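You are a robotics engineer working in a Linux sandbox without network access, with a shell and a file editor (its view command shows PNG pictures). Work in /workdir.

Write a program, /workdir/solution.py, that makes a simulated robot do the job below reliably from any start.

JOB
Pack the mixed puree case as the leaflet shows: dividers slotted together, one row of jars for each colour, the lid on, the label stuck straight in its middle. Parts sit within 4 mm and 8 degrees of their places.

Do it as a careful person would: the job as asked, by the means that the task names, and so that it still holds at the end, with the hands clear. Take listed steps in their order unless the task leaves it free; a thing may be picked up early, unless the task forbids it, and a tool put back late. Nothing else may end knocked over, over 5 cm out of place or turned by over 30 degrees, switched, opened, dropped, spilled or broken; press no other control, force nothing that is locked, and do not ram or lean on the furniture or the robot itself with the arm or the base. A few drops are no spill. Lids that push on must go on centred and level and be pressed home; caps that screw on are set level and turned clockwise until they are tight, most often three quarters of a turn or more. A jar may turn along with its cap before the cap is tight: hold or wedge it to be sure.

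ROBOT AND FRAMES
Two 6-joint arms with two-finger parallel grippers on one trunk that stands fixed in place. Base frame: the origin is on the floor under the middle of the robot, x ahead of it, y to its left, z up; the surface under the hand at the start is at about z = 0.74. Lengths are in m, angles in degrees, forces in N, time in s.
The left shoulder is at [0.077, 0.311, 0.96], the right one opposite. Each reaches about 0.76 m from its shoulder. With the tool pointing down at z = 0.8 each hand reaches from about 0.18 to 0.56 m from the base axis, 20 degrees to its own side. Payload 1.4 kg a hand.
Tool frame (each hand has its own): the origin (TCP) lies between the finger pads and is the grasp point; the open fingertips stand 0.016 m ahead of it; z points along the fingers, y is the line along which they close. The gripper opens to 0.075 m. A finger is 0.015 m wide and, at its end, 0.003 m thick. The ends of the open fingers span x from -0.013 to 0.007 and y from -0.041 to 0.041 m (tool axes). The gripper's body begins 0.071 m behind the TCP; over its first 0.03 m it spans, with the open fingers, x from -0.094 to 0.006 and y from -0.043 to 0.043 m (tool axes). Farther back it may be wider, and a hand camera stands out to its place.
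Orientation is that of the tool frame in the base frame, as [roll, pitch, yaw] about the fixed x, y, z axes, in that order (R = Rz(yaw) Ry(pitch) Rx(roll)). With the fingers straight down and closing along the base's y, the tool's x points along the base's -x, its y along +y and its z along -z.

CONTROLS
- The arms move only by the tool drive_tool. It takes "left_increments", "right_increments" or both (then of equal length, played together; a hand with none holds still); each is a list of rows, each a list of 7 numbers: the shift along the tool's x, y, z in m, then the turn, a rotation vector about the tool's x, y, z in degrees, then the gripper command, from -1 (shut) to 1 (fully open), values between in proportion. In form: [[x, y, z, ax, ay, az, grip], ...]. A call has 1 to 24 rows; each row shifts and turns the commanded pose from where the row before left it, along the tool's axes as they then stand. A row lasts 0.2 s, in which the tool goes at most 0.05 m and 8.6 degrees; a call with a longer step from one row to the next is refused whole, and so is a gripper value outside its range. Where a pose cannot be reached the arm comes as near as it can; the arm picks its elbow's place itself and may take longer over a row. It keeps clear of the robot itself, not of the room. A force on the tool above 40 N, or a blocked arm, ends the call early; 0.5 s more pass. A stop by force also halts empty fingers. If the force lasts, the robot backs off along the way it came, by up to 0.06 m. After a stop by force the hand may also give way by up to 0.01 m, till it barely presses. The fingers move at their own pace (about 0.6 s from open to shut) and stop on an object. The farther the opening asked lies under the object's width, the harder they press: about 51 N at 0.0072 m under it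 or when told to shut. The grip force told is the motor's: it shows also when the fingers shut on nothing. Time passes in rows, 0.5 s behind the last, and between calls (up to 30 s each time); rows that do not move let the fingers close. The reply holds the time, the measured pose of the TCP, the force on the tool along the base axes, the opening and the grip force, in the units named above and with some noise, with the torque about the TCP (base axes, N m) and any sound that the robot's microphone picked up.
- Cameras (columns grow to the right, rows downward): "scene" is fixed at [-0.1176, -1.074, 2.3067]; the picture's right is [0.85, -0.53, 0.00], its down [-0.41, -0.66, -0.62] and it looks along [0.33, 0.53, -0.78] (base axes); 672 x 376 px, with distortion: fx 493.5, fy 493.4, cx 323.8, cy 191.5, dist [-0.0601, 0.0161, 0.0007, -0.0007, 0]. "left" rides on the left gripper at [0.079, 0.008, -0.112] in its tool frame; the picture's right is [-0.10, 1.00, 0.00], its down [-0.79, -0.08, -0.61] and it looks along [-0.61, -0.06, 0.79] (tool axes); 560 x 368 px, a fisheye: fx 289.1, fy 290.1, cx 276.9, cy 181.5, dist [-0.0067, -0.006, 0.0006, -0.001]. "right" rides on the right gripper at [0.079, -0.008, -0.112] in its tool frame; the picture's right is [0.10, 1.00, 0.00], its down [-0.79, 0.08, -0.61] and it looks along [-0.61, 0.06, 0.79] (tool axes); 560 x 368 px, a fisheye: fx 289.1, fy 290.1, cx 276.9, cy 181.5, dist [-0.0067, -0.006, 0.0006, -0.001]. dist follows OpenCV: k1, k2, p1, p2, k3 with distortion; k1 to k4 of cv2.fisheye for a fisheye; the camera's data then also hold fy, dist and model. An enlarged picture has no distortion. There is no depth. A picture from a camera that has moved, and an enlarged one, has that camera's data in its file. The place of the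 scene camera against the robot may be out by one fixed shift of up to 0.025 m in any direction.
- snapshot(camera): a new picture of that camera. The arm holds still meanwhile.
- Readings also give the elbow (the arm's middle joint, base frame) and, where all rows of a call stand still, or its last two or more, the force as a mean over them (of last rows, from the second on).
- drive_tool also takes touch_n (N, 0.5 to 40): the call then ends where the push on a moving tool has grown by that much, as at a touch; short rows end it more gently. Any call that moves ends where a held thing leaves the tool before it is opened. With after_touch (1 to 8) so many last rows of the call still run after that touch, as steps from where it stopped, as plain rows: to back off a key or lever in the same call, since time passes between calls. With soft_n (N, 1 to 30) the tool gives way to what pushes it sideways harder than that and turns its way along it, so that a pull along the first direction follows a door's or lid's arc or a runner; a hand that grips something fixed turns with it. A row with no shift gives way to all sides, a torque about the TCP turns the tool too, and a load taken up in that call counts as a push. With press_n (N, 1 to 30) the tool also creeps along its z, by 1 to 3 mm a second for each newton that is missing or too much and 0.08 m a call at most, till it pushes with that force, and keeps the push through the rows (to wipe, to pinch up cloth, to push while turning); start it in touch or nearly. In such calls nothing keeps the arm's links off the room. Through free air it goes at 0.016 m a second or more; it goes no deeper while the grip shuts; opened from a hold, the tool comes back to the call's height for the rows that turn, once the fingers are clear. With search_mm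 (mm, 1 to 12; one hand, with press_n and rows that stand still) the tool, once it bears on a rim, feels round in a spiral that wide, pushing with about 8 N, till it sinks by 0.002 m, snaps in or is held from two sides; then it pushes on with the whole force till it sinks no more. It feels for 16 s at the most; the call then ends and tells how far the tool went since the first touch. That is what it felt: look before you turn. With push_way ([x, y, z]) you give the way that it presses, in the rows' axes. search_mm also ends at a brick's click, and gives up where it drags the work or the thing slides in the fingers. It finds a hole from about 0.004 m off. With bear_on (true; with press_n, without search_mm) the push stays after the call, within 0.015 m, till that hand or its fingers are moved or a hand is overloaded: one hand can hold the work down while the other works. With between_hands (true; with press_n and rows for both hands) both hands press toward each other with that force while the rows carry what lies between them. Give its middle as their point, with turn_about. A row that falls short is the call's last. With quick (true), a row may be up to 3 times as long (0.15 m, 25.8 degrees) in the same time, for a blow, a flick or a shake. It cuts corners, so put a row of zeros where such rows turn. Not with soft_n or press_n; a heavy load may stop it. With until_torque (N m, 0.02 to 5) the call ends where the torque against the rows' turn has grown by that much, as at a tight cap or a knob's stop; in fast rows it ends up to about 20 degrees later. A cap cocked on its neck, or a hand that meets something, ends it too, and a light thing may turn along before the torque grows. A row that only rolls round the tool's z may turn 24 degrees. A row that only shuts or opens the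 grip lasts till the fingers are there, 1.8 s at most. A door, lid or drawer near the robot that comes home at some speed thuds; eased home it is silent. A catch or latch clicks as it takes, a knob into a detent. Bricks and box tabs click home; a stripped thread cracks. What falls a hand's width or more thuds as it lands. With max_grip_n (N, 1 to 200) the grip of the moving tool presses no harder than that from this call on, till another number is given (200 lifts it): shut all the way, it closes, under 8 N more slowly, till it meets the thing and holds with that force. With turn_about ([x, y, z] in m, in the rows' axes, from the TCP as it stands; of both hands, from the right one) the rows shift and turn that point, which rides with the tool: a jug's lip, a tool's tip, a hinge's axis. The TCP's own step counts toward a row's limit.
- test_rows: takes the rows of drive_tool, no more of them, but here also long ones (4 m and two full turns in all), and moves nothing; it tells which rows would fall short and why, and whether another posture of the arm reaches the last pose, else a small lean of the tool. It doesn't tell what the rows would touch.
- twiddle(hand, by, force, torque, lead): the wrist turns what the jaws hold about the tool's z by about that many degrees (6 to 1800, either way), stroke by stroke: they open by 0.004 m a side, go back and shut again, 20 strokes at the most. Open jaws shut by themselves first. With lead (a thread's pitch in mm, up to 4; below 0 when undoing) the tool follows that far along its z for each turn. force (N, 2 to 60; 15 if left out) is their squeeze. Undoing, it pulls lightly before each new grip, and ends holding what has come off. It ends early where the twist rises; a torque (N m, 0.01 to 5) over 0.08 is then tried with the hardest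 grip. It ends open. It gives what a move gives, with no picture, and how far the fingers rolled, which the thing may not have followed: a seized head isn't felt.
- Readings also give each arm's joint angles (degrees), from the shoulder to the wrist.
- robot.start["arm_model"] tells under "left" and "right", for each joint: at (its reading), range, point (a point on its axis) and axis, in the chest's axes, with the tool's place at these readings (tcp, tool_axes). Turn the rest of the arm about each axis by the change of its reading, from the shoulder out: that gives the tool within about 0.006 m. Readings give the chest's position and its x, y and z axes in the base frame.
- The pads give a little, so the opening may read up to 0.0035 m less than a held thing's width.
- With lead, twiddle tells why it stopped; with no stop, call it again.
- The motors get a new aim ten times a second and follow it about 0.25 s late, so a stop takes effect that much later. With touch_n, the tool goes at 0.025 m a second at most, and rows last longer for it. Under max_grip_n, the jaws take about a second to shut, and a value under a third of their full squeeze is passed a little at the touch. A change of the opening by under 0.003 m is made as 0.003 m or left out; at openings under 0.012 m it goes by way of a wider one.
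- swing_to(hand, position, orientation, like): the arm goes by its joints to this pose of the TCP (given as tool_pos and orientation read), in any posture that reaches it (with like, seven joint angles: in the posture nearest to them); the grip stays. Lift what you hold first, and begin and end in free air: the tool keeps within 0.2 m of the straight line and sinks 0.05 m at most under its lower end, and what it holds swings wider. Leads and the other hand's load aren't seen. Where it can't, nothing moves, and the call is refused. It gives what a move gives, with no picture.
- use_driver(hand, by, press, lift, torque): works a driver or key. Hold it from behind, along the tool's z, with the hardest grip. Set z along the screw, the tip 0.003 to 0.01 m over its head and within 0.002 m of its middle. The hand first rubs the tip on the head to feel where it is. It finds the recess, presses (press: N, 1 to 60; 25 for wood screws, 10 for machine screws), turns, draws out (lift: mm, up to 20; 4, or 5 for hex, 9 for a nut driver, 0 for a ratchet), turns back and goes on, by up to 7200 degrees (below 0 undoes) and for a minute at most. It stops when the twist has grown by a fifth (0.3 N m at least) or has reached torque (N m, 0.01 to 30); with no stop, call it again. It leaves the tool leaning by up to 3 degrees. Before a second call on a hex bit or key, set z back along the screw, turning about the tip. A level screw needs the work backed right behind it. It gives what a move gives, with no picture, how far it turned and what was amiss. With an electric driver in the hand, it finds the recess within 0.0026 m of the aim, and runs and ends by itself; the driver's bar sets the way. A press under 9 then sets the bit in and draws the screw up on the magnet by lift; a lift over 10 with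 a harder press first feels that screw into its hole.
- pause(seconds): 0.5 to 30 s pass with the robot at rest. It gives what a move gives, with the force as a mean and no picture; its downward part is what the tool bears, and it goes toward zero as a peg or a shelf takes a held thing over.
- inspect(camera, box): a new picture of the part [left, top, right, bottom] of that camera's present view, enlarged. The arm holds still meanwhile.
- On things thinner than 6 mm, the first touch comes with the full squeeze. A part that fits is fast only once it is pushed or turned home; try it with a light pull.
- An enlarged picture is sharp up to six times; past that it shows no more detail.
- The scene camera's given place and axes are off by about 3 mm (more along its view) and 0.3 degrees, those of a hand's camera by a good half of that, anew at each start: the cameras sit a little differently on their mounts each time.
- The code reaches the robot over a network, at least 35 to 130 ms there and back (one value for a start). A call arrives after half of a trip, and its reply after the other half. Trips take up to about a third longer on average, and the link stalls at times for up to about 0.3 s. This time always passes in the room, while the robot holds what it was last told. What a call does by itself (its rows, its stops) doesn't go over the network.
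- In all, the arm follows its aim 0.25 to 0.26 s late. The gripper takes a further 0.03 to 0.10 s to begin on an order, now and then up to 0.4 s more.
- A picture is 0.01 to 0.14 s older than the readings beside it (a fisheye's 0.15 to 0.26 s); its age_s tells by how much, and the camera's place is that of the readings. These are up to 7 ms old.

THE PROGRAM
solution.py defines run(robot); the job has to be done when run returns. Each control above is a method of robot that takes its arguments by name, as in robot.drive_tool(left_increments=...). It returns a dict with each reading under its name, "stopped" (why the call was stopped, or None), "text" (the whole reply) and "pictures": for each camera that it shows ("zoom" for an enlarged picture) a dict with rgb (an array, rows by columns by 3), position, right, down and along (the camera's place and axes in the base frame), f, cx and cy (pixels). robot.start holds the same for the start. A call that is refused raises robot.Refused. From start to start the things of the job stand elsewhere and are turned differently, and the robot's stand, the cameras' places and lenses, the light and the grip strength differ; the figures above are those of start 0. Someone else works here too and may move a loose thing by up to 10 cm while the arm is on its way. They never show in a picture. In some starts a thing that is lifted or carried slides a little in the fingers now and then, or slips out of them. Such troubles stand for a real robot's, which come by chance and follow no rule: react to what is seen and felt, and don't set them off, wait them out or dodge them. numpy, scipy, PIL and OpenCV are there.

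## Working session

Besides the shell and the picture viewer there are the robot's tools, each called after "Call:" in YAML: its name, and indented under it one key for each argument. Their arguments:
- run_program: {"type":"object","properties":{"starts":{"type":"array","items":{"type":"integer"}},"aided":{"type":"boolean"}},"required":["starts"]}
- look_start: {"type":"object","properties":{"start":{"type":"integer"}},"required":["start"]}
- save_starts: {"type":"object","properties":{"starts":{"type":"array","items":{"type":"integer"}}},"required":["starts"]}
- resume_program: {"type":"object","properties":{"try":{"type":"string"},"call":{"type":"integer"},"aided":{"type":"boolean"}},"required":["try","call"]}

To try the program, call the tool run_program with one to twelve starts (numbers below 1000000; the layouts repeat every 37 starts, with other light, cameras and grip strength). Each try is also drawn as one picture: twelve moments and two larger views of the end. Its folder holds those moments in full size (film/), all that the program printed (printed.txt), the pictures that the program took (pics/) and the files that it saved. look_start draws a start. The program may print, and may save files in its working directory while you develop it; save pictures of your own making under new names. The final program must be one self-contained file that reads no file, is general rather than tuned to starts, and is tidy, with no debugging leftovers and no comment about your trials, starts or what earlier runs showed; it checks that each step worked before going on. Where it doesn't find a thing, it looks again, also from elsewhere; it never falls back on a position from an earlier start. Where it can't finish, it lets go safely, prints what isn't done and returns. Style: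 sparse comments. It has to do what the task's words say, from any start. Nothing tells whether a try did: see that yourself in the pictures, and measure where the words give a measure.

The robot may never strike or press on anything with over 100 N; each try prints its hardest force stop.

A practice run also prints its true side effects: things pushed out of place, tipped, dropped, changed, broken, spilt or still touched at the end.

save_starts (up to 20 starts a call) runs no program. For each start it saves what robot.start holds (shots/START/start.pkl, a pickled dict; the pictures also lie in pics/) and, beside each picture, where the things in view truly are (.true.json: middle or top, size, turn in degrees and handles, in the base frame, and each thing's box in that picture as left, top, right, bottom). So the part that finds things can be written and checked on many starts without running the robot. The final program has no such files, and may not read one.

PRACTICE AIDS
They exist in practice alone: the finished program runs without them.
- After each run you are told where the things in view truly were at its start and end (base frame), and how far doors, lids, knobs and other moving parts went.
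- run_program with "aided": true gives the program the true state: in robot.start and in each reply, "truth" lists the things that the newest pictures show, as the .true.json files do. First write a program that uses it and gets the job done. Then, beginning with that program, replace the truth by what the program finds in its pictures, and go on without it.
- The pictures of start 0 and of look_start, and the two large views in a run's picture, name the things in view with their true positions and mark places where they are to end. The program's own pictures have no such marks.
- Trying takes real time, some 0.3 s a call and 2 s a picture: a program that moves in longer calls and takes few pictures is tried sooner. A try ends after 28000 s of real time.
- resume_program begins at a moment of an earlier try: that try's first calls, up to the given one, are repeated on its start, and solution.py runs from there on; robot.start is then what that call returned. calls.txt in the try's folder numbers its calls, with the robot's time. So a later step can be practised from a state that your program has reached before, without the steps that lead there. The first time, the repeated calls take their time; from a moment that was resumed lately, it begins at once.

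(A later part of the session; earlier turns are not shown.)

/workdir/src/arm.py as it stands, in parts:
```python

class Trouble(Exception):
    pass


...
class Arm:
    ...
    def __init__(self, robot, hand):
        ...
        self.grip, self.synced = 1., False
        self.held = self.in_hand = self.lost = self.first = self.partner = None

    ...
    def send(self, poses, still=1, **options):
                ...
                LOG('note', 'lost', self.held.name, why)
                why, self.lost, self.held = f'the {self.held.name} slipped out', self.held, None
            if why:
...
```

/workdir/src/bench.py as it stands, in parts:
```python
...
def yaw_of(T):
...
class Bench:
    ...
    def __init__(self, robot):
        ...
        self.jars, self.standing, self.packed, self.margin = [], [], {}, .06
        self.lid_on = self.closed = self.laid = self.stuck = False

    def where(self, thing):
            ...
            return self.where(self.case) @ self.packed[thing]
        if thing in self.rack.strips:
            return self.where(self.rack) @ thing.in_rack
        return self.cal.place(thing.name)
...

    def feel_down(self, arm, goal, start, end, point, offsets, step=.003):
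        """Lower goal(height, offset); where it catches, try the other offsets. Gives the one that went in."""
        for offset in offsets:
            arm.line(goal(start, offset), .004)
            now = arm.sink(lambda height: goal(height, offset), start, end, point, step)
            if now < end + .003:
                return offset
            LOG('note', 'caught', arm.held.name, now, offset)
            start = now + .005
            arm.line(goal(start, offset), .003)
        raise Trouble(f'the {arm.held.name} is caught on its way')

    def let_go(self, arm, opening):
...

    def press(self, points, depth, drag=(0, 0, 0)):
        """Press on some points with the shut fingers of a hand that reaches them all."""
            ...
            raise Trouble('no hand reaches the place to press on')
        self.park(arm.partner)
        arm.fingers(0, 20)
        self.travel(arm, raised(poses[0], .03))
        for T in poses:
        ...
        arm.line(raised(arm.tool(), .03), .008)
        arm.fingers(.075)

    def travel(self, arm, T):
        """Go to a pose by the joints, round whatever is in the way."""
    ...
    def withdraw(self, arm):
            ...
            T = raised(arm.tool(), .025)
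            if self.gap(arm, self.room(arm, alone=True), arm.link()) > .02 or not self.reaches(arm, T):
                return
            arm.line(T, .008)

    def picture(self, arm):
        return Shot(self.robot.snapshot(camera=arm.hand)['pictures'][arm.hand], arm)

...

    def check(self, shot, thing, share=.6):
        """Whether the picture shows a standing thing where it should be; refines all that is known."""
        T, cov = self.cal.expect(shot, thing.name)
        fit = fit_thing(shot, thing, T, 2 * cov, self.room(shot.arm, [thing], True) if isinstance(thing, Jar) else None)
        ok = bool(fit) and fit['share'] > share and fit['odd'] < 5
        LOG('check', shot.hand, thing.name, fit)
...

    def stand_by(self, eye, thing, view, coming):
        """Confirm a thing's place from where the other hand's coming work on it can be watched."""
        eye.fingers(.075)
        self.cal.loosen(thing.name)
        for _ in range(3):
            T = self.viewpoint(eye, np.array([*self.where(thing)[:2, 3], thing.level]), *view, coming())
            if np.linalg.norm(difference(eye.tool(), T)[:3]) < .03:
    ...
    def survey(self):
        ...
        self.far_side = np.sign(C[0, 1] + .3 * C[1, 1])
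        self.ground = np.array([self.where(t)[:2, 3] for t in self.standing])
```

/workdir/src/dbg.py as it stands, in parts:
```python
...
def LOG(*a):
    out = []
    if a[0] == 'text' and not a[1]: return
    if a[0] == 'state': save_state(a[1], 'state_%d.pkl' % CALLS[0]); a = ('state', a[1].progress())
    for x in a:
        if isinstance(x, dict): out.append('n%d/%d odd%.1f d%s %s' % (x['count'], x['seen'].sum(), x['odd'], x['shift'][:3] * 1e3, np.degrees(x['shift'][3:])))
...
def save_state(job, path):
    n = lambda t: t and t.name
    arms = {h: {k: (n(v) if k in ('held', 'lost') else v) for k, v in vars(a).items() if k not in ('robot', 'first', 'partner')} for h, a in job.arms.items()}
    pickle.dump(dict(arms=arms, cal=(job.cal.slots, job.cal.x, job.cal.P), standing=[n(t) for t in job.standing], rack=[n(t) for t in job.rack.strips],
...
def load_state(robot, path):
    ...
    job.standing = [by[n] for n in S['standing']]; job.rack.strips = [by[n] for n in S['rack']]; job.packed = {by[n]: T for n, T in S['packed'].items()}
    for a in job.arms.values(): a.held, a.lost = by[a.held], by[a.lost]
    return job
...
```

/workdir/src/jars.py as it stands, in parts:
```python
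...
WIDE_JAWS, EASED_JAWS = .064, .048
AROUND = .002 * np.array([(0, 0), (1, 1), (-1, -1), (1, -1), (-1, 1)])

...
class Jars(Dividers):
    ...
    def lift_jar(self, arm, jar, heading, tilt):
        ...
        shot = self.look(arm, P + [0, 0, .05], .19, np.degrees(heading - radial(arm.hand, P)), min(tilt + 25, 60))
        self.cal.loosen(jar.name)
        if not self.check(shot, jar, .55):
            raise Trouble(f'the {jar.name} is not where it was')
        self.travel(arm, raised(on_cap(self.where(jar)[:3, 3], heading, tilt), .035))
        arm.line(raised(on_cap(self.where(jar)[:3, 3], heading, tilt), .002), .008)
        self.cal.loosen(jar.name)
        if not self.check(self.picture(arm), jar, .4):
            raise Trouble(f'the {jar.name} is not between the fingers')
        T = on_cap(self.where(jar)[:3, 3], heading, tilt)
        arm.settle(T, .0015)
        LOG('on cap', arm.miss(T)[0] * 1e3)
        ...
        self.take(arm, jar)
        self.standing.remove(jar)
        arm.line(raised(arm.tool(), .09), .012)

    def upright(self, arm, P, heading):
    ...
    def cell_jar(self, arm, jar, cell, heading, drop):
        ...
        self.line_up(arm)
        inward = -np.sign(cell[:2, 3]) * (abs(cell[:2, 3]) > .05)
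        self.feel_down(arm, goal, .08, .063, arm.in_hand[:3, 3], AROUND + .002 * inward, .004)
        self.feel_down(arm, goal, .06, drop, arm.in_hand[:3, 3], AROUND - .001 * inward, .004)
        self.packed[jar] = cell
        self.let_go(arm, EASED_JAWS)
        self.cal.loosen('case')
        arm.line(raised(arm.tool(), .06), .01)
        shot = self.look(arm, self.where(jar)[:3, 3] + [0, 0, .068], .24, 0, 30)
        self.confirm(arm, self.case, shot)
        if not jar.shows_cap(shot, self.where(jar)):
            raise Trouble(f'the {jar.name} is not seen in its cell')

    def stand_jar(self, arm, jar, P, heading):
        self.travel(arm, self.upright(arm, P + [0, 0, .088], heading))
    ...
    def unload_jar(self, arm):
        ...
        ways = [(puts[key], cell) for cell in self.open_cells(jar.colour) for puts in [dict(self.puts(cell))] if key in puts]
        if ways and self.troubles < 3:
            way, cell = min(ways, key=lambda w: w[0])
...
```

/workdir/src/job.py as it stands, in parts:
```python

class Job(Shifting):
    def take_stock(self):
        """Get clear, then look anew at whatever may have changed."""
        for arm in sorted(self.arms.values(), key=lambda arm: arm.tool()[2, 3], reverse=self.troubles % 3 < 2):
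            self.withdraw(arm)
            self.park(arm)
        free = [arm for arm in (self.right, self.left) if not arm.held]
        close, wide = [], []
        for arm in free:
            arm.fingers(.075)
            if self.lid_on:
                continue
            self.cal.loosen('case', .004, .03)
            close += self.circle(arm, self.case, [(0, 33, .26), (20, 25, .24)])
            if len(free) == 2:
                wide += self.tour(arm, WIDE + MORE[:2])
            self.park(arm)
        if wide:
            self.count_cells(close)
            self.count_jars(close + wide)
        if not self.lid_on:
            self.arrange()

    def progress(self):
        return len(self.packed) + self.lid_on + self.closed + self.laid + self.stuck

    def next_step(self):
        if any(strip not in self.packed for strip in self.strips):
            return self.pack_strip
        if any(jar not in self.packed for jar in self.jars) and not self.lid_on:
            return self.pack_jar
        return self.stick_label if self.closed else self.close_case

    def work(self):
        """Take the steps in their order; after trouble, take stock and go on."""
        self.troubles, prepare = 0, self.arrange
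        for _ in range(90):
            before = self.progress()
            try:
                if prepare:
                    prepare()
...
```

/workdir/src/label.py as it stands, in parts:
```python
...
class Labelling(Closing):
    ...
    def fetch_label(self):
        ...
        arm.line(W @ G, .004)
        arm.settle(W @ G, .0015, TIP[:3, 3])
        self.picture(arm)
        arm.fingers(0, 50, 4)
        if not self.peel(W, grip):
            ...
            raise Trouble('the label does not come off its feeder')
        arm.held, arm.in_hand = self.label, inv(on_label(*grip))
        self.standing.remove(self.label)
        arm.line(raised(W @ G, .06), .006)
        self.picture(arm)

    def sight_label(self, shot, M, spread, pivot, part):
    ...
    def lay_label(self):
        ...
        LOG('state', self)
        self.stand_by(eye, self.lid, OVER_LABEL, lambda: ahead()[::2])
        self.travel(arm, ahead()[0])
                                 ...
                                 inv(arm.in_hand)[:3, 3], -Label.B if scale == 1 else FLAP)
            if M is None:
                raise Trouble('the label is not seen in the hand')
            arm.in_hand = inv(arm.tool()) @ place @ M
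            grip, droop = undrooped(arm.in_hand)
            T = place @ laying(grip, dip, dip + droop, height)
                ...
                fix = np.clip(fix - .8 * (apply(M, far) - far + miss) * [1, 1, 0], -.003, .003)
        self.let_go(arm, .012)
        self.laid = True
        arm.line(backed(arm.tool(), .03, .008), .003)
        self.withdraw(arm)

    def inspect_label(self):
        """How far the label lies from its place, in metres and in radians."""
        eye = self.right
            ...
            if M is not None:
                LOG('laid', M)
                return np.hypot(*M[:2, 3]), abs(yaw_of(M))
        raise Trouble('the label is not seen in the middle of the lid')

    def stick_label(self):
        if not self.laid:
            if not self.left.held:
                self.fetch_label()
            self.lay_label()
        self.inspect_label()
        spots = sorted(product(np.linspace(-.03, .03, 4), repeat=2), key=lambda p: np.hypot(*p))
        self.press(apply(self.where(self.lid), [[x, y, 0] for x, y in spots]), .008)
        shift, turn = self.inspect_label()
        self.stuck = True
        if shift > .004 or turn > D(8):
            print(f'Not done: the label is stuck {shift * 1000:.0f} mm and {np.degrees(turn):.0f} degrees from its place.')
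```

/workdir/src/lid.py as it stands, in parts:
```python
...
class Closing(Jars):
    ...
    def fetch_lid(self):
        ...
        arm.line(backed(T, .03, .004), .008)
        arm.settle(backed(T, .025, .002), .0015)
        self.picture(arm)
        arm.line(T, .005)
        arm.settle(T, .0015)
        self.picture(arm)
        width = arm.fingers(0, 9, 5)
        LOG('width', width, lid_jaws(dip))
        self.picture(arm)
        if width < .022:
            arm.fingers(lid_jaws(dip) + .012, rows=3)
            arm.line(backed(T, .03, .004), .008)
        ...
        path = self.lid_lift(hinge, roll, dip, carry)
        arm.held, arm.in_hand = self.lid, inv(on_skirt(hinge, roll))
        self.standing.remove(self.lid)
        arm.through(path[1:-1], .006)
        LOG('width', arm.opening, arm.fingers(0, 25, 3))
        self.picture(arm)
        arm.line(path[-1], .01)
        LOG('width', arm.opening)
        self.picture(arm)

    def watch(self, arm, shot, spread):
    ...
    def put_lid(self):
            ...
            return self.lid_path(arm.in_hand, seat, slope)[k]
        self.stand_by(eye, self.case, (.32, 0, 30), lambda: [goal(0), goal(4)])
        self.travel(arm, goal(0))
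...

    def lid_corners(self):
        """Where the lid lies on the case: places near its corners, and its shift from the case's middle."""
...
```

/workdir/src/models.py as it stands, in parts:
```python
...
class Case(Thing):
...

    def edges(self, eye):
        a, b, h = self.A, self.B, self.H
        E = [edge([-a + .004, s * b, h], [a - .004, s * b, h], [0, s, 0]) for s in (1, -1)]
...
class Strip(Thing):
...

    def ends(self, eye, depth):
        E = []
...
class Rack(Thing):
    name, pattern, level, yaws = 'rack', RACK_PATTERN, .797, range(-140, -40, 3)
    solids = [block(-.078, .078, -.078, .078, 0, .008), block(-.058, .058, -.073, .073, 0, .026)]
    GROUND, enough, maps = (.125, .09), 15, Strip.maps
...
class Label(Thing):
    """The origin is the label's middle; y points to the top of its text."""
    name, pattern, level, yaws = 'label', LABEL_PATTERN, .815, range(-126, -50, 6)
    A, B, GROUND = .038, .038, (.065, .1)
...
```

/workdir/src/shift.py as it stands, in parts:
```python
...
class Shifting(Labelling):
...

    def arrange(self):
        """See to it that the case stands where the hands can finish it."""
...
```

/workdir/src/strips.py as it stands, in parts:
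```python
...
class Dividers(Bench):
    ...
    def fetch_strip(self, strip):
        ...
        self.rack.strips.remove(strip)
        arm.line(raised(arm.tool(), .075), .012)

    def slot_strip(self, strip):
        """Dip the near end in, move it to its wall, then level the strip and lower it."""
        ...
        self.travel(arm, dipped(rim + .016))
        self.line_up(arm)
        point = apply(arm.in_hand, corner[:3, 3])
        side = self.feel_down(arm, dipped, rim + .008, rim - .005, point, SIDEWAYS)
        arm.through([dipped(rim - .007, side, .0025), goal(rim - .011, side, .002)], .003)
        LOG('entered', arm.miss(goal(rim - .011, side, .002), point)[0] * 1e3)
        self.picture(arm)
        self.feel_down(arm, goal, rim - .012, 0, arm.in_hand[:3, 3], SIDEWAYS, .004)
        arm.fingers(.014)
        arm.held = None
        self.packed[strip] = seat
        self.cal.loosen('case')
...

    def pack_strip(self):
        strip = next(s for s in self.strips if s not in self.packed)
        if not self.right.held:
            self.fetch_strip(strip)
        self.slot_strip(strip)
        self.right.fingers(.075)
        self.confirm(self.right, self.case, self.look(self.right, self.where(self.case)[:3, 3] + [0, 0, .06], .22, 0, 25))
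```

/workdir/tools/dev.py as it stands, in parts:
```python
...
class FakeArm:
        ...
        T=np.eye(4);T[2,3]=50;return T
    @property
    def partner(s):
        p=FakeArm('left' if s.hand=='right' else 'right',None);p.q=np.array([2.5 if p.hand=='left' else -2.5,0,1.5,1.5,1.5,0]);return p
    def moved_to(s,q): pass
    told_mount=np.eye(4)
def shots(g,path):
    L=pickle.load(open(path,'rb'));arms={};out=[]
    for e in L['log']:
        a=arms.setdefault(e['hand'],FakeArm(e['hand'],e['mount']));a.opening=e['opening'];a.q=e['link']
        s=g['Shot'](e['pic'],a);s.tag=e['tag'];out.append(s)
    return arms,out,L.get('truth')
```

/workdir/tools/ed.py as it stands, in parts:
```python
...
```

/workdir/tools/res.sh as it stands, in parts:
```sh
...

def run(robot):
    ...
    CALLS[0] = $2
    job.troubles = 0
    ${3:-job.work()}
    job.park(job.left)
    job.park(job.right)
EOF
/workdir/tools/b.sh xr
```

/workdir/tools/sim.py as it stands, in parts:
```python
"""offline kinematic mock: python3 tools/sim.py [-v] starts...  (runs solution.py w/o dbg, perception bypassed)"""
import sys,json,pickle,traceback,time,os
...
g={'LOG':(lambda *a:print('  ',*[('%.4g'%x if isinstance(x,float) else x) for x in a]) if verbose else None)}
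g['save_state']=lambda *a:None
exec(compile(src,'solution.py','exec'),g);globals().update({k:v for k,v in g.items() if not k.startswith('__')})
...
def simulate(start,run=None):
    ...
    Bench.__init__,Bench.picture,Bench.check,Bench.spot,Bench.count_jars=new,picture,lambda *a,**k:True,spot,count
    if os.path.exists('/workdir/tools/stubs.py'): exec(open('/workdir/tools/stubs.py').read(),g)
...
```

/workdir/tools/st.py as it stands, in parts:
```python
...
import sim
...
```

View /tmp/m.png

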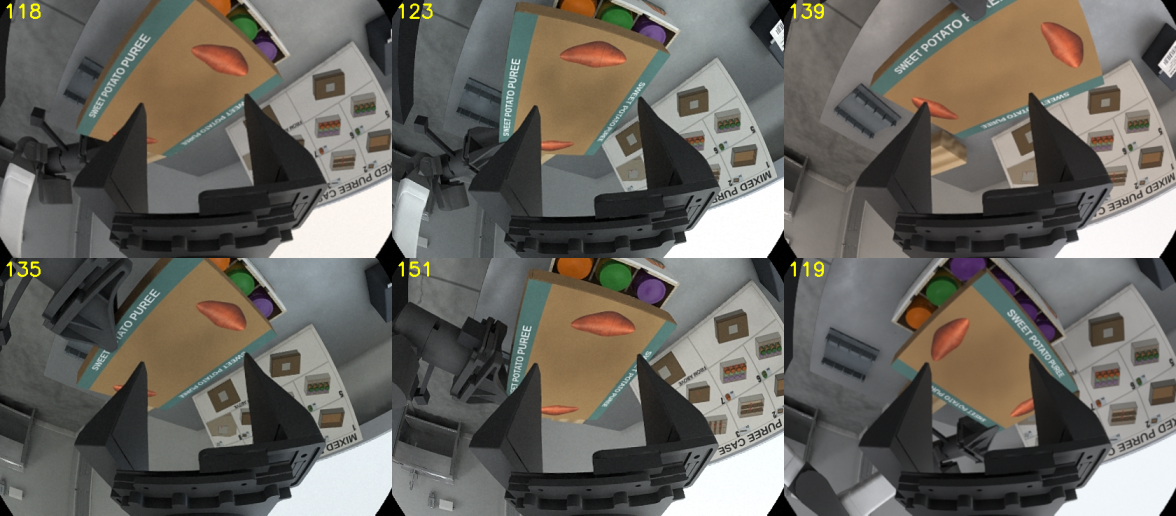

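```bash
cd /workdir/tools; cat > e1.py <<'E'
from ed import sub
sub('src/arm.py','''class Trouble(Exception):
    pass
''','''class Trouble(RuntimeError):
    pass


class Caught(Trouble):
    pass
''','self.held = self.in_hand = self.lost = self.first = self.partner = None','self.held = self.in_hand = self.came = self.first = self.partner = None',
'''why, self.lost, self.held = f'the {self.held.name} slipped out', self.held, None''','''why, self.held = f'the {self.held.name} slipped out', None''')
sub('src/dbg.py',"k in ('held', 'lost')","k == 'held'","for a in job.arms.values(): a.held, a.lost = by[a.held], by[a.lost]","for a in job.arms.values(): a.held = by[a.held]")
sub('src/bench.py','''        if thing in self.rack.strips:
''','''        if thing is self.case and self.closed:
            return raised(self.where(self.lid), TABLE - self.lid.z)
        if thing in self.rack.strips:
''','''    def feel_down(self, arm, goal, start, end, point, offsets, step=.003):
        """Lower goal(height, offset); where it catches, try the other offsets. Gives the one that went in."""
        for offset in offsets:
            arm.line(goal(start, offset), .004)
            now = arm.sink(lambda height: goal(height, offset), start, end, point, step)
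            if now < end + .003:
                return offset
            LOG('note', 'caught', arm.held.name, now, offset)
            start = now + .005
            arm.line(goal(start, offset), .003)
        raise Trouble(f'the {arm.held.name} is caught on its way')
''','''    def feel_down(self, arm, goal, heights, point, offsets, step=.004):
        """Lower goal(height, offset) from the first height past the second to the third; gives the offset that went in."""
        start, past, end = heights
        for k, offset in enumerate(offsets):
            arm.line(goal(start, offset), .004)
            arm.settle(goal(start, offset), .001, point, 3 * (k > 0))
            now = arm.sink(lambda height: goal(height, offset), start, end, point, step)
            if now < past:
                return offset
            LOG('note', 'caught', arm.held.name, now, np.multiply(offset, 1e3))
            start = now + .007
            arm.line(goal(start, offset), .003)
        raise Caught(f'the {arm.held.name} is caught on its way')
''','''    def press(self''','''    def put_back(self, arm):
        """Set the held thing down by the way it came."""
        free, *way = arm.came
        self.travel(arm, way[-1])
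        arm.through(way[::-1], .005)
        self.let_go(arm, arm.opening + .016)
        arm.line(free, .006)

    def press(self''','''            if self.gap(arm, self.room(arm, alone=True), arm.link()) > .02 or not self.reaches(arm, T):
                return
''','''            if self.gap(arm, self.room(arm, alone=True), arm.link()) > .02 or not self.reaches(arm, T):
                return
            room = self.room(arm)
            if ball_gap(thinned(self.balls(arm, arm.solve(T)[0])), room.balls) < .02:
                return
''','''    def check(self, shot, thing, share=.6):
        """Whether the picture shows a standing thing where it should be; refines all that is known."""
        T, cov = self.cal.expect(shot, thing.name)
        fit = fit_thing(shot, thing, T, 2 * cov, self.room(shot.arm, [thing], True) if isinstance(thing, Jar) else None)
''','''    def check(self, shot, thing, share=.6, cover=None):
        """Whether the picture shows a standing thing where it should be; refines all that is known."""
        T, cov = self.cal.expect(shot, thing.name)
        fit = fit_thing(shot, thing, T, 2 * cov, self.room(shot.arm, [thing], True) if isinstance(thing, Jar) else cover)
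''','''    def stand_by(self, eye, thing, view, coming):
        """Confirm a thing's place from where the other hand's coming work on it can be watched."""
''','''    def stand_by(self, eye, thing, point, view, coming):
        """Confirm a thing's place from where the other hand's coming work at a point of it can be watched."""
''','''np.array([*self.where(thing)[:2, 3], thing.level]), *view, coming())''','''apply(self.where(thing), point), *view, coming())''')

sub('src/strips.py','''        arm.line(raised(arm.tool(), .075), .012)

    def slot''','''        arm.came = [raised(T, .04), T, raised(T, .075)]
        arm.line(raised(arm.tool(), .075), .012)

    def slot''','''self.feel_down(arm, dipped, rim + .008, rim - .005, point, SIDEWAYS)''','''self.feel_down(arm, dipped, (rim + .008, rim - .002, rim - .005), point, SIDEWAYS, .003)''',
'''        LOG('entered', arm.miss(goal(rim - .011, side, .002), point)[0] * 1e3)
        self.picture(arm)
        self.feel_down(arm, goal, rim - .012, 0, arm.in_hand[:3, 3], SIDEWAYS, .004)
        arm.fingers(.014)
        arm.held = None
''','''        self.feel_down(arm, goal, (rim - .012, .01, 0), arm.in_hand[:3, 3], SIDEWAYS)
        self.let_go(arm, .014)
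''','''    def pack_strip(self):
        strip = next(s for s in self.strips if s not in self.packed)
        if not self.right.held:
            self.fetch_strip(strip)
        self.slot_strip(strip)
        self.right.fingers(.075)
        self.confirm(self.right, self.case, self.look(self.right, self.where(self.case)[:3, 3] + [0, 0, .06], .22, 0, 25))
''','''    def seated(self, strip):
        """Whether the strip is seen standing in its grooves; it is pressed down if not."""
        arm = self.right
        arm.fingers(.075)
        for turn in (0, 40, -40):
            shot = self.look(arm, self.where(self.case)[:3, 3] + [0, 0, .06], .22, turn, 25)
            self.confirm(arm, self.case, shot)
            T = self.where(self.case) @ self.seat(strip)
            if strip.shows_top(shot, T, .0012):
                return True
            if strip.shows_top(shot, raised(T, .008), .006):
                self.press(apply(T, [[x * strip.a, 0, 0] for x in (-.4, .4)]), .003)
        return False

    def find_strip(self, strip):
        """A strip that has left the fingers stands in its rack again, or in its grooves."""
        shot = self.look(self.right, self.where(self.rack)[:3, 3] + [0, 0, .05], .2, 0, 28)
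        if strip.shows_top(shot, self.where(self.rack) @ strip.in_rack, .002):
            self.rack.strips.append(strip)
        elif self.seated(strip):
            self.packed[strip] = self.seat(strip)
        else:
            raise Trouble(f'the {strip.name} is neither in its rack nor in its place')

    def pack_strip(self):
        strip = next(s for s in self.strips if s not in self.packed)
        if strip in self.rack.strips:
            self.fetch_strip(strip)
        if not self.right.held:
            return self.find_strip(strip)
        self.slot_strip(strip)
        if not self.seated(strip):
            del self.packed[strip]
            raise Trouble(f'the {strip.name} is not seen in its place')
''')
sub('src/models.py','''    def ends(self, eye, depth):''','''    def shows_top(self, shot, T, spread):
        """Whether the picture has the top edge where pose T has it, within about a spread of heights."""
        cov = np.diag([.001, .0007, spread, .002, spread / self.a, .005]) ** 2
        fit = track(shot, inv(shot.camera()) @ T, self.top(), [shot.blue], shot.free, cov)
        LOG('top', self.name, fit)
        return bool(fit) and fit['share'] > .5 and fit['count'] >= 10 and fit['odd'] < 3

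    def ends(self, eye, depth):''')

sub('src/jars.py','''AROUND = .002 * np.array([(0, 0), (1, 1), (-1, -1), (1, -1), (-1, 1)])''','''AROUND = np.array([(0, 0), (3.5, 0), (-3.5, 0), (0, 3), (0, -3), (6.5, 0), (-6.5, 0)]) / 1000''',
'''        self.cal.loosen(jar.name)
        if not self.check(shot, jar, .55):
            raise Trouble(f'the {jar.name} is not where it was')
        self.travel(arm, raised(on_cap(self.where(jar)[:3, 3], heading, tilt), .035))
        arm.line(raised(on_cap(self.where(jar)[:3, 3], heading, tilt), .002), .008)
        self.cal.loosen(jar.name)
        if not self.check(self.picture(arm), jar, .4):
            raise Trouble(f'the {jar.name} is not between the fingers')
        T = on_cap(self.where(jar)[:3, 3], heading, tilt)
''','''        self.travel(arm, raised(grip(shot, .55), .035))
        arm.line(raised(grip(self.picture(arm), .4), .002), .008)
        T = grip(self.picture(arm), .4)
''','''        self.park(arm.partner)
        arm.fingers(WIDE_JAWS)
''','''        def grip(shot, share):
            self.cal.loosen(jar.name)
            if not self.check(shot, jar, share):
                raise Trouble(f'the {jar.name} is not where it was')
            return on_cap(self.where(jar)[:3, 3], heading, tilt)
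        self.park(arm.partner)
        arm.fingers(WIDE_JAWS)
''','''        self.standing.remove(jar)
        arm.line(''','''        self.standing.remove(jar)
        arm.came = [raised(T, .04), T, raised(T, .09)]
        arm.line(''','''        self.line_up(arm)
        inward = -np.sign(cell[:2, 3]) * (abs(cell[:2, 3]) > .05)
        self.feel_down(arm, goal, .08, .063, arm.in_hand[:3, 3], AROUND + .002 * inward, .004)
        self.feel_down(arm, goal, .06, drop, arm.in_hand[:3, 3], AROUND - .001 * inward, .004)
''','''        inward = -np.sign(cell[:2, 3]) * (abs(cell[:2, 3]) > .05)
        around = AROUND @ rz(yaw_of(self.where(self.case)) - heading)[:2, :2]
        for offsets in (around[:3], around):
            self.line_up(arm)
            try:
                self.feel_down(arm, goal, (.08, .066, .063), arm.in_hand[:3, 3], offsets + .002 * inward)
                self.feel_down(arm, goal, (.06, max(drop + .003, .018), drop), arm.in_hand[:3, 3], offsets - .001 * inward)
                break
            except Caught:
                arm.line(goal(.088), .006)
        else:
            raise Trouble(f'the {jar.name} does not go into its cell')
''','''if ways and self.troubles < 3:''','''if ways and self.troubles < 2:''')

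sub('src/lid.py','''        arm.fingers(.075)
        self.cal.loosen('lid')
        self.circle''','''        arm.fingers(.075)
        self.stand(self.lid, self.where(self.lid), .002 if self.lid in self.standing else .01)
        self.circle''','''        arm.settle(backed(T, .025, .002), .0015)
        self.picture(arm)
        arm.line(T, .005)
        arm.settle(T, .0015)
        self.picture(arm)
        width = arm.fingers(0, 9, 5)
        LOG('width', width, lid_jaws(dip))
        self.picture(arm)
        if width < .022:
''','''        arm.settle(backed(T, .025, .002), .0015)
        arm.line(T, .005)
        arm.settle(T, .0015)
        if arm.fingers(0, 9, 5) < .022:
''','''        arm.held, arm.in_hand = self.lid, inv(on_skirt(hinge, roll))
''','''        arm.held, arm.in_hand, arm.came = self.lid, inv(on_skirt(hinge, roll)), [backed(T, .03, .004)] + path
''','''        LOG('width', arm.opening, arm.fingers(0, 25, 3))
        self.picture(arm)
        arm.line(path[-1], .01)
        LOG('width', arm.opening)
        self.picture(arm)
''','''        arm.fingers(0, 25, 3)
        arm.line(path[-1], .01)
''')
s=open('/workdir/src/lid.py').read()
a=s.index("        self.stand_by(eye, self.case");b=s.index('    def lid_corners')
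s=s[:a]+'''        corner = -np.sign(inv(arm.in_hand)[:3, 3]) * [Lid.A, Lid.B, 0]
        self.stand_by(eye, self.case, apply(seat, .7 * corner), (.32, 0, 30), lambda: [goal(0), goal(4)])
        self.travel(arm, goal(0))
        shot = self.picture(eye)
        self.watch(arm, shot, IN_GRIP)
        cover = Room([(arm.tool() @ arm.in_hand, Lid.solids[0])], [], [])
        if not self.check(shot, self.case, .5, cover) and not self.troubles:
            raise Trouble('the case is not seen under the lid')
        try:
            arm.line(goal(1), .008)
            self.watch(arm, self.picture(eye), IN_GRIP / 9)
            arm.settle(goal(1), .002, apply(arm.in_hand, corner))
            for k in (2, 3, 4):
                arm.line(goal(k), .003)
                LOG('lid', k, arm.miss(goal(k), apply(arm.in_hand, corner))[0] * 1e3, arm.miss(goal(k))[0] * 1e3)
            self.let_go(arm, .036)
        finally:
            if not arm.held:
                self.lid.z = self.lid.level = TABLE + Case.H + Lid.WALL
                self.stand(self.lid, self.where(self.case), .003)
                self.lid_on = True
        arm.line(goal(5), .005)
        self.park(eye)
        self.withdraw(arm)

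'''+s[b:]
open('/workdir/src/lid.py','w').write(s)

sub('src/label.py','''        arm.settle(W @ G, .0015, TIP[:3, 3])
        self.picture(arm)
''','''        arm.settle(W @ G, .0015, TIP[:3, 3])
''','''        arm.held, arm.in_hand = self.label, inv(on_label(*grip))
        self.standing.remove(self.label)
        arm.line(raised(W @ G, .06), .006)
        self.picture(arm)
''','''        arm.held, arm.in_hand = self.label, inv(on_label(*grip))
        self.standing.remove(self.label)
        arm.came = [backed(W @ G, .035), W @ G, raised(W @ G, .06)]
        arm.line(arm.came[-1], .006)
''','''self.stand_by(eye, self.lid, OVER_LABEL,''','''self.stand_by(eye, self.lid, (0, 0, 0), OVER_LABEL,''',
'''            if M is None:
                raise Trouble('the label is not seen in the hand')
''','''            if M is None:
                arm.held = None
                raise Trouble('the label is not seen in the hand')
''','''        self.let_go(arm, .012)
        self.laid = True
        arm.line(backed(arm.tool(), .03, .008), .003)
        self.withdraw(arm)
''','''        if miss[2] < -.005:
            raise Trouble('the label does not get down to the lid')
        self.let_go(arm, .012)
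        arm.line(backed(arm.tool(), .03, .008), .003)
        self.park(eye)
        self.withdraw(arm)
''','''        """How far the label lies from its place, in metres and in radians."""''','''        """The label's pose from its place; None if it isn't seen there."""''',
'''                LOG('laid', M)
                return np.hypot(*M[:2, 3]), abs(yaw_of(M))
        raise Trouble('the label is not seen in the middle of the lid')
''','''                LOG('laid', M)
                return M
        return None

    def find_label(self):
        """A label that isn't on the lid is still on its feeder, or clings to the fingers."""
        arm = self.left
        self.park(self.right)
        if not self.spot(self.label, [self.look(arm, self.where(self.label)[:3, 3], .18, 0, 35)]):
            arm.fingers(0, 50, 4)
            arm.held = self.label
''')
s=open('/workdir/src/label.py').read()
a=s.index("    def stick_label")
s=s[:a]+'''    def stick_label(self):
        if self.label in self.standing:
            self.fetch_label()
        if self.left.held:
            self.lay_label()
        if self.inspect_label() is None:
            self.find_label()
            raise Trouble('the label is not seen on the lid')
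        L = self.where(self.lid)
        spots = sorted(product(np.linspace(-.03, .03, 4), repeat=2), key=lambda p: np.hypot(*p))
        self.press(apply(L, [[x, y, 0] for x, y in spots]), .008)
        M = self.inspect_label()
        if M is None or np.linalg.norm((self.where(self.lid) - L)[:3, 3]) > .008:
            raise Trouble('the label has moved under the pressing')
        self.stuck = True
        shift, turn = np.hypot(*M[:2, 3]), abs(np.degrees(yaw_of(M)))
        if shift > .004 or turn > 8:
            print(f'Not done: the label is stuck {shift * 1000:.0f} mm and {turn:.0f} degrees from its place.')
'''
open('/workdir/src/label.py','w').write(s)
sub('src/bench.py','self.lid_on = self.closed = self.laid = self.stuck = False','self.surveyed = self.lid_on = self.closed = self.stuck = False\n        self.troubles = 0',
'''        self.ground = np.array([self.where(t)[:2, 3] for t in self.standing])
''','''        self.ground = np.array([self.where(t)[:2, 3] for t in self.standing])
        self.surveyed = True
''')
sub('src/shift.py','''    def arrange(self):''','''    def unblock(self):
        """Move a jar aside that keeps the hands from all jars of the next colour."""
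        jars = [jar for jar in self.jars if jar in self.standing]
        due = [jar for jar in jars if jar.colour == jars[0].colour]
        if not any(map(self.can_pick, due)):
            for jar, other in product(due, jars[len(due):]):
                if self.can_pick(jar, [other]) and self.can_pick(other):
                    return self.clear_jar(other, self.where(self.case))

    def arrange(self):''')
open('/workdir/src/job.py','w').write('''

class Job(Shifting):
    def get_clear(self):
        for arm in sorted(self.arms.values(), key=lambda arm: arm.tool()[2, 3], reverse=self.troubles % 3 < 2):
            self.withdraw(arm)
            self.park(arm)

    def look_again(self):
        free = [arm for arm in (self.right, self.left) if not arm.held]
        close, wide = [], []
        for arm in free:
            arm.fingers(.075)
            self.cal.loosen('case', .004, .03)
            close += self.circle(arm, self.case, [(0, 33, .26), (20, 25, .24)])
            if len(free) == 2:
                wide += self.tour(arm, WIDE + MORE[:2] if self.troubles < 3 else WIDE + MORE)
            self.park(arm)
        if wide:
            self.count_cells(close)
            self.count_jars(close + wide)

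    def take_stock(self):
        """Look at whatever is unknown or may have changed, and make room for the work."""
        if self.troubles:
            self.get_clear()
        if self.lid_on:
            return
        if self.surveyed:
            self.look_again()
        else:
            self.survey()
        self.arrange()
        if not (self.left.held or self.right.held):
            self.unblock()

    def undone(self):
        parts = [thing.name for thing in self.strips + self.jars if thing not in self.packed]
        return parts + ['lid'] * (not self.closed) + ['label'] * (not self.stuck)

    def next_step(self):
        if any(strip not in self.packed for strip in self.strips):
            return self.pack_strip
        if any(jar not in self.packed for jar in self.jars):
            return self.pack_jar
        return self.stick_label if self.closed else self.close_case

    def attempt(self, step):
        """Run a step; gives what went wrong, if anything."""
        try:
            step()
        except (RuntimeError, ValueError, self.robot.Refused) as why:
            LOG('note', 'trouble', str(why) if isinstance(why, Trouble) else traceback.format_exc())
            return str(why) or 'an unforeseen fault'
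        return None

    def work(self):
        """Take the steps in their order; after trouble, take stock and go on. Gives the reason for giving up."""
        why, fewest = not self.surveyed, 99
        for _ in range(90):
            LOG('state', self)
            why = why and self.attempt(self.take_stock) or self.attempt(self.next_step())
            if self.stuck:
                return None
            if why:
                self.troubles += 1
            elif len(self.undone()) < fewest:
                self.troubles, fewest = 0, len(self.undone())
            if self.troubles > 6:
                return why
        return 'the work does not get on'

    def finish(self):
        """Set down what is held, and take both hands away."""
        for self.troubles in range(3):
            self.attempt(self.get_clear)
            for arm in self.arms.values():
                if arm.held:
                    self.attempt(lambda: self.put_back(arm))
            if not (self.attempt(self.get_clear) or self.left.held or self.right.held):
                return


def run(robot):
    job = Job(robot)
    LOG('job', job)
    why = job.work()
    job.finish()
    if why:
        print(f'Not done: {", ".join(job.undone())}. Gave up because {why}.')
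''')
open('/workdir/src/x3.py','w').write('')
sub('src/dbg.py',"a = ('state', a[1].progress())","a = ('state', len(a[1].undone()))","    if a[0] == 'text' and not a[1]: return\n","    if a[0] == 'text' and not a[1]: return\n    if a[0] == 'job': globals()['JOB'] = a[1]; return\n")
s=open('/workdir/tools/res.sh').read()
s=s.replace('job.troubles = 0','job.troubles, job.surveyed = 0, True').replace('''    job.park(job.left)
    job.park(job.right)
''','''    job.finish()
''').replace('${3:-job.work()}','${3:-print(job.work())}')
open('/workdir/tools/res.sh','w').write(s)
open('/workdir/tools/stubs.py','a').write('Strip.shows_top = lambda *a: True\n')
sub('tools/sim.py',"g['save_state']","g['traceback']=traceback\ng['save_state']")
E
python3 e1.py; ./b.sh x3; cat > t_top.py <<'E'
from t_label import *
import re
g['LOG']=lambda *a:print('   ',a[1],a[2] and 'n%d/%d odd%.1f d%s'%(a[2]['count'],a[2]['seen'].sum(),a[2]['odd'],(a[2]['shift'][:3]*1e3).round(1)),end='')
for run in sys.argv[1:]:
    S=logged(run);n=0
    for k in range(len(S)):
        th=S.L[k]['things'];names=[t for t in th if 'strip' in t]
        if len(names)>n:
            n=len(names);s=S[k];st=Strip(n-1);print(run,k+1,end='')
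            T=th[st.name]
            C=th['case'];fit=fit_thing(s,Case(),inv(s.camera())@C,np.diag([.003]*3+[.02]*3)**2)
            T=s.camera()@fit['T']@inv(C)@T
            print(st.shows_top(s,T,.0012),st.shows_top(s,T@pose([0,0,-.006]),.0012),st.shows_top(s,T@pose([0,0,-.015]),.0012))
E
OMP_NUM_THREADS=1 timeout 500 python3 t_top.py 043_start{0,1,2,4,5,6,7,12} | sed 's/ strip / /g'
```

```text
ok
043_start0 24    long 1 n32/32 odd1.8 d[-0.  -0.8  1.6]    long 1 n0/32 odd0.0 d[0. 0. 0.]    long 1 n0/33 odd0.0 d[0. 0. 0.]True False False
043_start0 30    long 2 n34/34 odd0.3 d[-0.  -0.2  0.2]    long 2 n34/34 odd2.9 d[-0.  -1.7  1.8]    long 2 n0/34 odd0.0 d[0. 0. 0.]True True False
043_start0 36    short 1 n26/26 odd1.0 d[ 0.  -0.5  0. ]    short 1 n25/25 odd1.2 d[ 0.  -0.7  0.1]    short 1 n25/25 odd1.5 d[ 0.  -0.9  0.1]True True True
043_start0 42    short 2 n31/31 odd0.8 d[ 0.  -0.5 -0.4]    short 2 n31/31 odd1.3 d[-0.   0.8  0.7]    short 2 n31/31 odd4.4 d[-0.   2.8  2.2]True True False
043_start0 48    short 3 n31/31 odd1.2 d[ 0.  -0.4 -0.6]    short 3 n31/31 odd2.7 d[-0.   1.3  2.1]    short 3 n1/31 odd0.1 d[-0. -0. -0.]True True False
043_start1 24    long 1 n18/18 odd0.7 d[-0.   0.5  0.2]    long 1 n18/18 odd1.8 d[-0.   1.2  0.5]    long 1 n1/17 odd2.4 d[-0.   1.6  0.7]True True False
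043_start1 30    long 2 n34/34 odd1.3 d[-0.   0.7  0.9]    long 2 n34/34 odd4.1 d[-0.   2.3  2.8]    long 2 n0/34 odd0.0 d[0. 0. 0.]True False False
043_start1 36    short 1 n25/25 odd1.5 d[-0.  -0.9  0.6]    short 1 n25/25 odd3.0 d[-0.  -2.   1.2]    short 1 n0/24 odd0.0 d[0. 0. 0.]True False False
043_start1 42    short 2 n31/31 odd1.7 d[-0.  -0.9  1.3]    short 2 n0/31 odd0.0 d[ 0.  0. -0.]    short 2 n0/31 odd0.0 d[0. 0. 0.]True False False
043_start1 48    short 3 n26/26 odd0.9 d[ 0.  -0.3  0.7]    short 3 n1/27 odd0.1 d[ 0.   0.1 -0.1]    short 3 n0/28 odd0.0 d[0. 0. 0.]True False False
043_start2 24    long 1 n34/34 odd1.1 d[-0.   0.5  1. ]    long 1 n0/34 odd0.0 d[0. 0. 0.]    long 1 n0/34 odd0.0 d[0. 0. 0.]True False False
043_start2 30    long 2 n30/30 odd0.9 d[-0.   0.5  0.6]    long 2 n30/30 odd3.7 d[-0.   2.1  2.5]    long 2 n0/28 odd0.0 d[0. 0. 0.]True False False
043_start2 36    short 1 n25/25 odd0.5 d[ 0.   0.4 -0.1]    short 1 n25/25 odd0.3 d[-0.  -0.2  0.1]    short 1 n24/24 odd1.5 d[-0.  -1.1  0.3]True True True
043_start2 42    short 2 n31/31 odd1.5 d[-0.  -0.4  0.6]    short 2 n31/31 odd3.9 d[-0.  -2.   2.6]    short 2 n0/31 odd0.0 d[-0. -0.  0.]True False False
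043_start2 48    short 3 n31/31 odd1.4 d[ 0.   0.4 -0.8]    short 3 n31/31 odd3.2 d[-0.  -1.3  2.9]    short 3 n0/31 odd0.0 d[-0. -0.  0.]True False False
043_start4 28    long 1 n29/29 odd1.7 d[-0.   0.7  1.5]    long 1 n0/29 odd0.0 d[0. 0. 0.]    long 1 n0/30 odd0.0 d[0. 0. 0.]True False False
043_start4 34    long 2 n34/34 odd1.7 d[-0.   1.   1.1]    long 2 n34/34 odd4.4 d[-0.   2.5  2.9]    long 2 n0/34 odd0.0 d[0. 0. 0.]True False False
043_start4 40    short 1 n27/27 odd1.0 d[ 0.  -0.3 -0.1]    short 1 n27/27 odd1.0 d[0.  0.4 0.1]    short 1 n26/26 odd2.1 d[0.  1.4 0.5]True True True
043_start4 46    short 2 n31/31 odd0.8 d[-0.  -0.5  0.2]    short 2 n31/31 odd2.1 d[-0.  -1.4  0.7]    short 2 n31/31 odd4.1 d[-0.  -2.7  1.4]True True False
043_start4 52    short 3 n31/31 odd1.0 d[ 0.  -0.4  0.5]    short 3 n31/31 odd3.8 d[ 0.  -2.   2.8]    short 3 n2/31 odd0.2 d[ 0.  -0.1  0.1]True False False
043_start5 24    long 1 n30/30 odd2.0 d[-0.  -0.9  1.8]    long 1 n0/31 odd0.0 d[0. 0. 0.]    long 1 n0/31 odd0.0 d[0. 0. 0.]True False False
043_start5 30    long 2 n33/33 odd1.2 d[-0.  -0.7  0.7]    long 2 n33/33 odd3.7 d[-0.  -2.2  2.3]    long 2 n0/31 odd0.0 d[0. 0. 0.]True False False
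043_start5 36    short 1 n26/26 odd1.0 d[-0.   0.7 -0.1]    short 1 n25/25 odd0.8 d[-0.   0.5 -0.1]    short 1 n25/25 odd0.3 d[-0.   0.2 -0. ]True True True
043_start5 42    short 2 n31/31 odd1.0 d[-0.   0.6  0.5]    short 2 n31/31 odd2.9 d[-0.   1.9  1.4]    short 2 n0/31 odd0.0 d[ 0. -0. -0.]True True False
043_start5 48    short 3 n31/31 odd0.8 d[0.  0.2 0.3]    short 3 n31/31 odd3.7 d[0.  1.8 2.9]    short 3 n0/31 odd0.0 d[-0.  0.  0.]True False False
043_start6 28    long 1 n28/28 odd1.9 d[-0.  -0.8  1.7]    long 1 n0/29 odd0.0 d[0. 0. 0.]    long 1 n0/30 odd0.0 d[0. 0. 0.]True False False
043_start6 34    long 2 n34/34 odd1.2 d[-0.  -0.7  0.8]    long 2 n34/34 odd3.9 d[-0.  -2.3  2.6]    long 2 n0/34 odd0.0 d[0. 0. 0.]True False False
043_start6 40    short 1 n27/27 odd0.8 d[-0.   0.5 -0.2]    short 1 n27/27 odd0.4 d[-0.  -0.1  0. ]    short 1 n26/26 odd1.5 d[ 0.  -1.   0.3]True True True
043_start6 46    short 2 n31/31 odd0.7 d[-0.   0.3  0.2]    short 2 n31/31 odd1.9 d[-0.   1.3  0.6]    short 2 n31/31 odd3.9 d[-0.   2.6  1.3]True True False
043_start6 52    short 3 n31/31 odd1.1 d[0.  0.1 0.1]    short 3 n31/31 odd3.3 d[0.  1.7 2.3]    short 3 n0/31 odd0.0 d[0. 0. 0.]True False False
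043_start7 24    long 1 n18/18 odd0.9 d[-0.   0.6  0.3]    long 1 n18/18 odd2.0 d[-0.   1.4  0.6]    long 1 n19/20 odd3.5 d[-0.   2.4  1. ]True True False
043_start7 30    long 2 n34/34 odd1.3 d[-0.   0.7  0.8]    long 2 n34/34 odd4.0 d[-0.   2.3  2.7]    long 2 n0/34 odd0.0 d[0. 0. 0.]True False False
043_start7 36    short 1 n24/24 odd1.5 d[-0.  -0.9  0.2]    short 1 n24/24 odd2.1 d[-0.  -1.4  0.3]    short 1 n24/24 odd3.1 d[-0.  -2.1  0.5]True True False
043_start7 42    short 2 n31/31 odd1.1 d[-0.  -0.6  0.7]    short 2 n31/31 odd3.7 d[-0.  -2.2  2.4]    short 2 n0/31 odd0.0 d[0. 0. 0.]True False False
043_start7 48    short 3 n30/30 odd0.9 d[-0.  -0.4  0.8]    short 3 n30/30 odd4.5 d[-0.  -2.1  4. ]    short 3 n0/31 odd0.0 d[0. 0. 0.]True False False
043_start12 28    long 1 n30/30 odd1.7 d[-0.  -0.9  1.5]    long 1 n0/32 odd0.0 d[0. 0. 0.]    long 1 n0/34 odd0.0 d[0. 0. 0.]True False False
043_start12 34    long 2 n34/34 odd1.5 d[-0.  -0.9  0.8]    long 2 n34/34 odd3.8 d[-0.  -2.3  2.1]    long 2 n0/34 odd0.0 d[0. 0. 0.]True False False
043_start12 40    short 1 n23/23 odd0.7 d[-0.   0.4 -0.2]    short 1 n24/24 odd1.2 d[ 0.  -0.7  0.4]    short 1 n25/25 odd3.4 d[ 0.  -2.2  1.4]True True False
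043_start12 46    short 2 n31/31 odd1.1 d[0.  0.3 0.1]    short 2 n31/31 odd1.3 d[-0.   0.7  0.1]    short 2 n30/30 odd1.9 d[-0.   1.2  0.2]True True True
043_start12 52    short 3 n31/31 odd0.9 d[0.  0.5 0.5]    short 3 n31/31 odd3.3 d[0. 2. 2.]    short 3 n2/31 odd0.3 d[-0.  -0.2 -0.1]True False False
```

```bash
cd /workdir/tools; cat > e1.py <<'E'
from ed import sub
sub('src/models.py',"fit['odd'] < 3\n\n    def ends","fit['odd'] < 3.2\n\n    def ends",
'''    name, pattern, level, yaws = 'rack', RACK_PATTERN, .797, range(-140, -40, 3)
''','''    name, level, yaws = 'rack', .797, range(-140, -40, 3)
''','''    def edges(self, eye):
        return np.concatenate([moved(''','''    @property
    def pattern(self):
        lines = [RACK[strip.index] for strip in self.strips]
        return [('line', 2, [(-a, a, y - .002, y + .002) for y, a in lines]),
                ('line', -1, [(-.08, .08, y + .008, y + .022) for y, _ in RACK[:4]]),
                ('brown', .5, [(-.075, .075, lines[0][0] - .01, lines[-1][0] + .01)]),
                ('line', -.7, [(x, x + .024, y - .003, y + .003) for y, a in lines for x in (a + .006, -a - .03)])]

    def edges(self, eye):
        return np.concatenate([moved(''')
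s=open('/workdir/src/find.py').read()
a=s.index('RACK_PATTERN');b=s.index('LABEL_PATTERN')
open('/workdir/src/find.py','w').write(s[:a]+s[b:])
sub('src/strips.py','shot, T, .0012)','shot, T, .0015)','self.rack.strips.append(strip)','self.rack.strips.insert(0, strip)')
E
python3 e1.py; cat > t_rack.py <<'E'
from t_label import *
ROUGH = np.diag([.007, .007, .01, .04, .04, .05]) ** 2
for run in sys.argv[1:]:
    S=logged(run);seen=set();out=[]
    for k in range(len(S)):
        e=S.L[k];th=e['things']
        if 'rack' not in th or e['hand']!='right' or e['held']: continue
        n=sum('strip' in t for t in th)
        if n>4: break
        R=th['rack'];cam=e['tool']@e['mount']
        if n in seen or np.linalg.norm(cam[:3,3]-R[:3,3])>.3 or e['opening']<.07 or np.linalg.norm(apply(inv(cam),R[:3,3]+[0,0,.05])[0])>.07: continue
        seen.add(n);s=S[k];rack=Rack([Strip(i) for i in range(n,5)])
        res=[]
        for v,T in search(s,rack.level,rack.pattern,(.1,.95,-.8,.7),np.radians(rack.yaws)):
            fit=fit_thing(s,rack,inv(s.camera())@T,ROUGH)
            W=s.camera()@fit['T'] if fit else T
            res.append('%.2f %s %.0fmm'%(v,'%.2f'%fit['share'] if fit else '-',np.linalg.norm((W-R)[:2,3])*1e3))
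        out.append('%d:'%n+', '.join(res))
    print(run,' | '.join(out))
E
OMP_NUM_THREADS=1 timeout 500 python3 t_rack.py 043_start{0,1,2,4,5,6,7,12}
```

```text
043_start0 0:0.38 0.76 29mm, 0.36 0.98 1mm | 1:0.40 0.98 1mm, 0.29 0.56 40mm | 2:0.49 0.95 1mm, 0.30 0.44 281mm | 3:0.41 0.96 1mm, 0.33 0.32 280mm | 4:0.57 0.62 232mm, 0.49 0.61 226mm
043_start1 0:0.42 1.00 1mm, 0.29 0.55 43mm | 1:0.43 1.00 1mm, 0.28 0.60 61mm | 2:0.61 1.00 1mm, 0.33 0.48 43mm | 3:0.48 1.00 1mm, 0.26 - 202mm | 4:0.40 - 510mm, 0.39 0.68 426mm
043_start2 0:0.46 0.98 1mm, 0.34 0.53 43mm | 1:0.47 0.97 1mm, 0.30 0.43 44mm | 2:0.60 1.00 1mm, 0.33 0.45 56mm | 3:0.53 1.00 1mm, 0.24 - 199mm | 4:0.39 - 699mm, 0.37 - 355mm
043_start4 0:0.49 1.00 1mm, 0.32 0.47 47mm | 1:0.55 1.00 1mm, 0.35 0.54 59mm | 2:0.62 1.00 0mm, 0.33 0.47 56mm | 3:0.54 1.00 0mm, 0.31 0.33 236mm | 4:0.50 0.68 233mm, 0.39 0.57 220mm
043_start5 0:0.46 0.99 1mm, 0.30 0.73 58mm | 1:0.46 0.99 2mm, 0.30 0.45 60mm | 2:0.66 0.98 1mm, 0.35 0.50 279mm | 3:0.51 0.98 1mm, 0.35 0.31 279mm | 4:0.58 0.68 227mm, 0.56 0.64 222mm
043_start6 0:0.43 1.00 0mm, 0.29 0.53 44mm | 1:0.44 0.99 0mm, 0.32 0.46 43mm | 2:0.55 0.99 0mm, 0.34 0.45 56mm | 3:0.47 0.99 1mm, 0.30 0.46 56mm | 4:0.53 0.68 327mm, 0.53 0.70 265mm
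043_start7 0:0.53 0.98 1mm, 0.36 0.50 38mm | 1:0.51 0.92 1mm, 0.32 0.59 60mm | 2:0.65 1.00 2mm, 0.34 0.46 56mm | 3:0.57 1.00 2mm, 0.30 0.43 55mm | 4:0.58 0.66 321mm, 0.39 0.87 377mm
043_start12 0:0.48 0.99 1mm, 0.28 0.65 59mm | 1:0.48 0.99 1mm, 0.31 0.53 60mm | 2:0.60 0.98 1mm, 0.32 0.42 59mm | 3:0.55 1.00 1mm, 0.31 0.42 56mm | 4:0.49 0.59 273mm, 0.41 0.77 347mm
```

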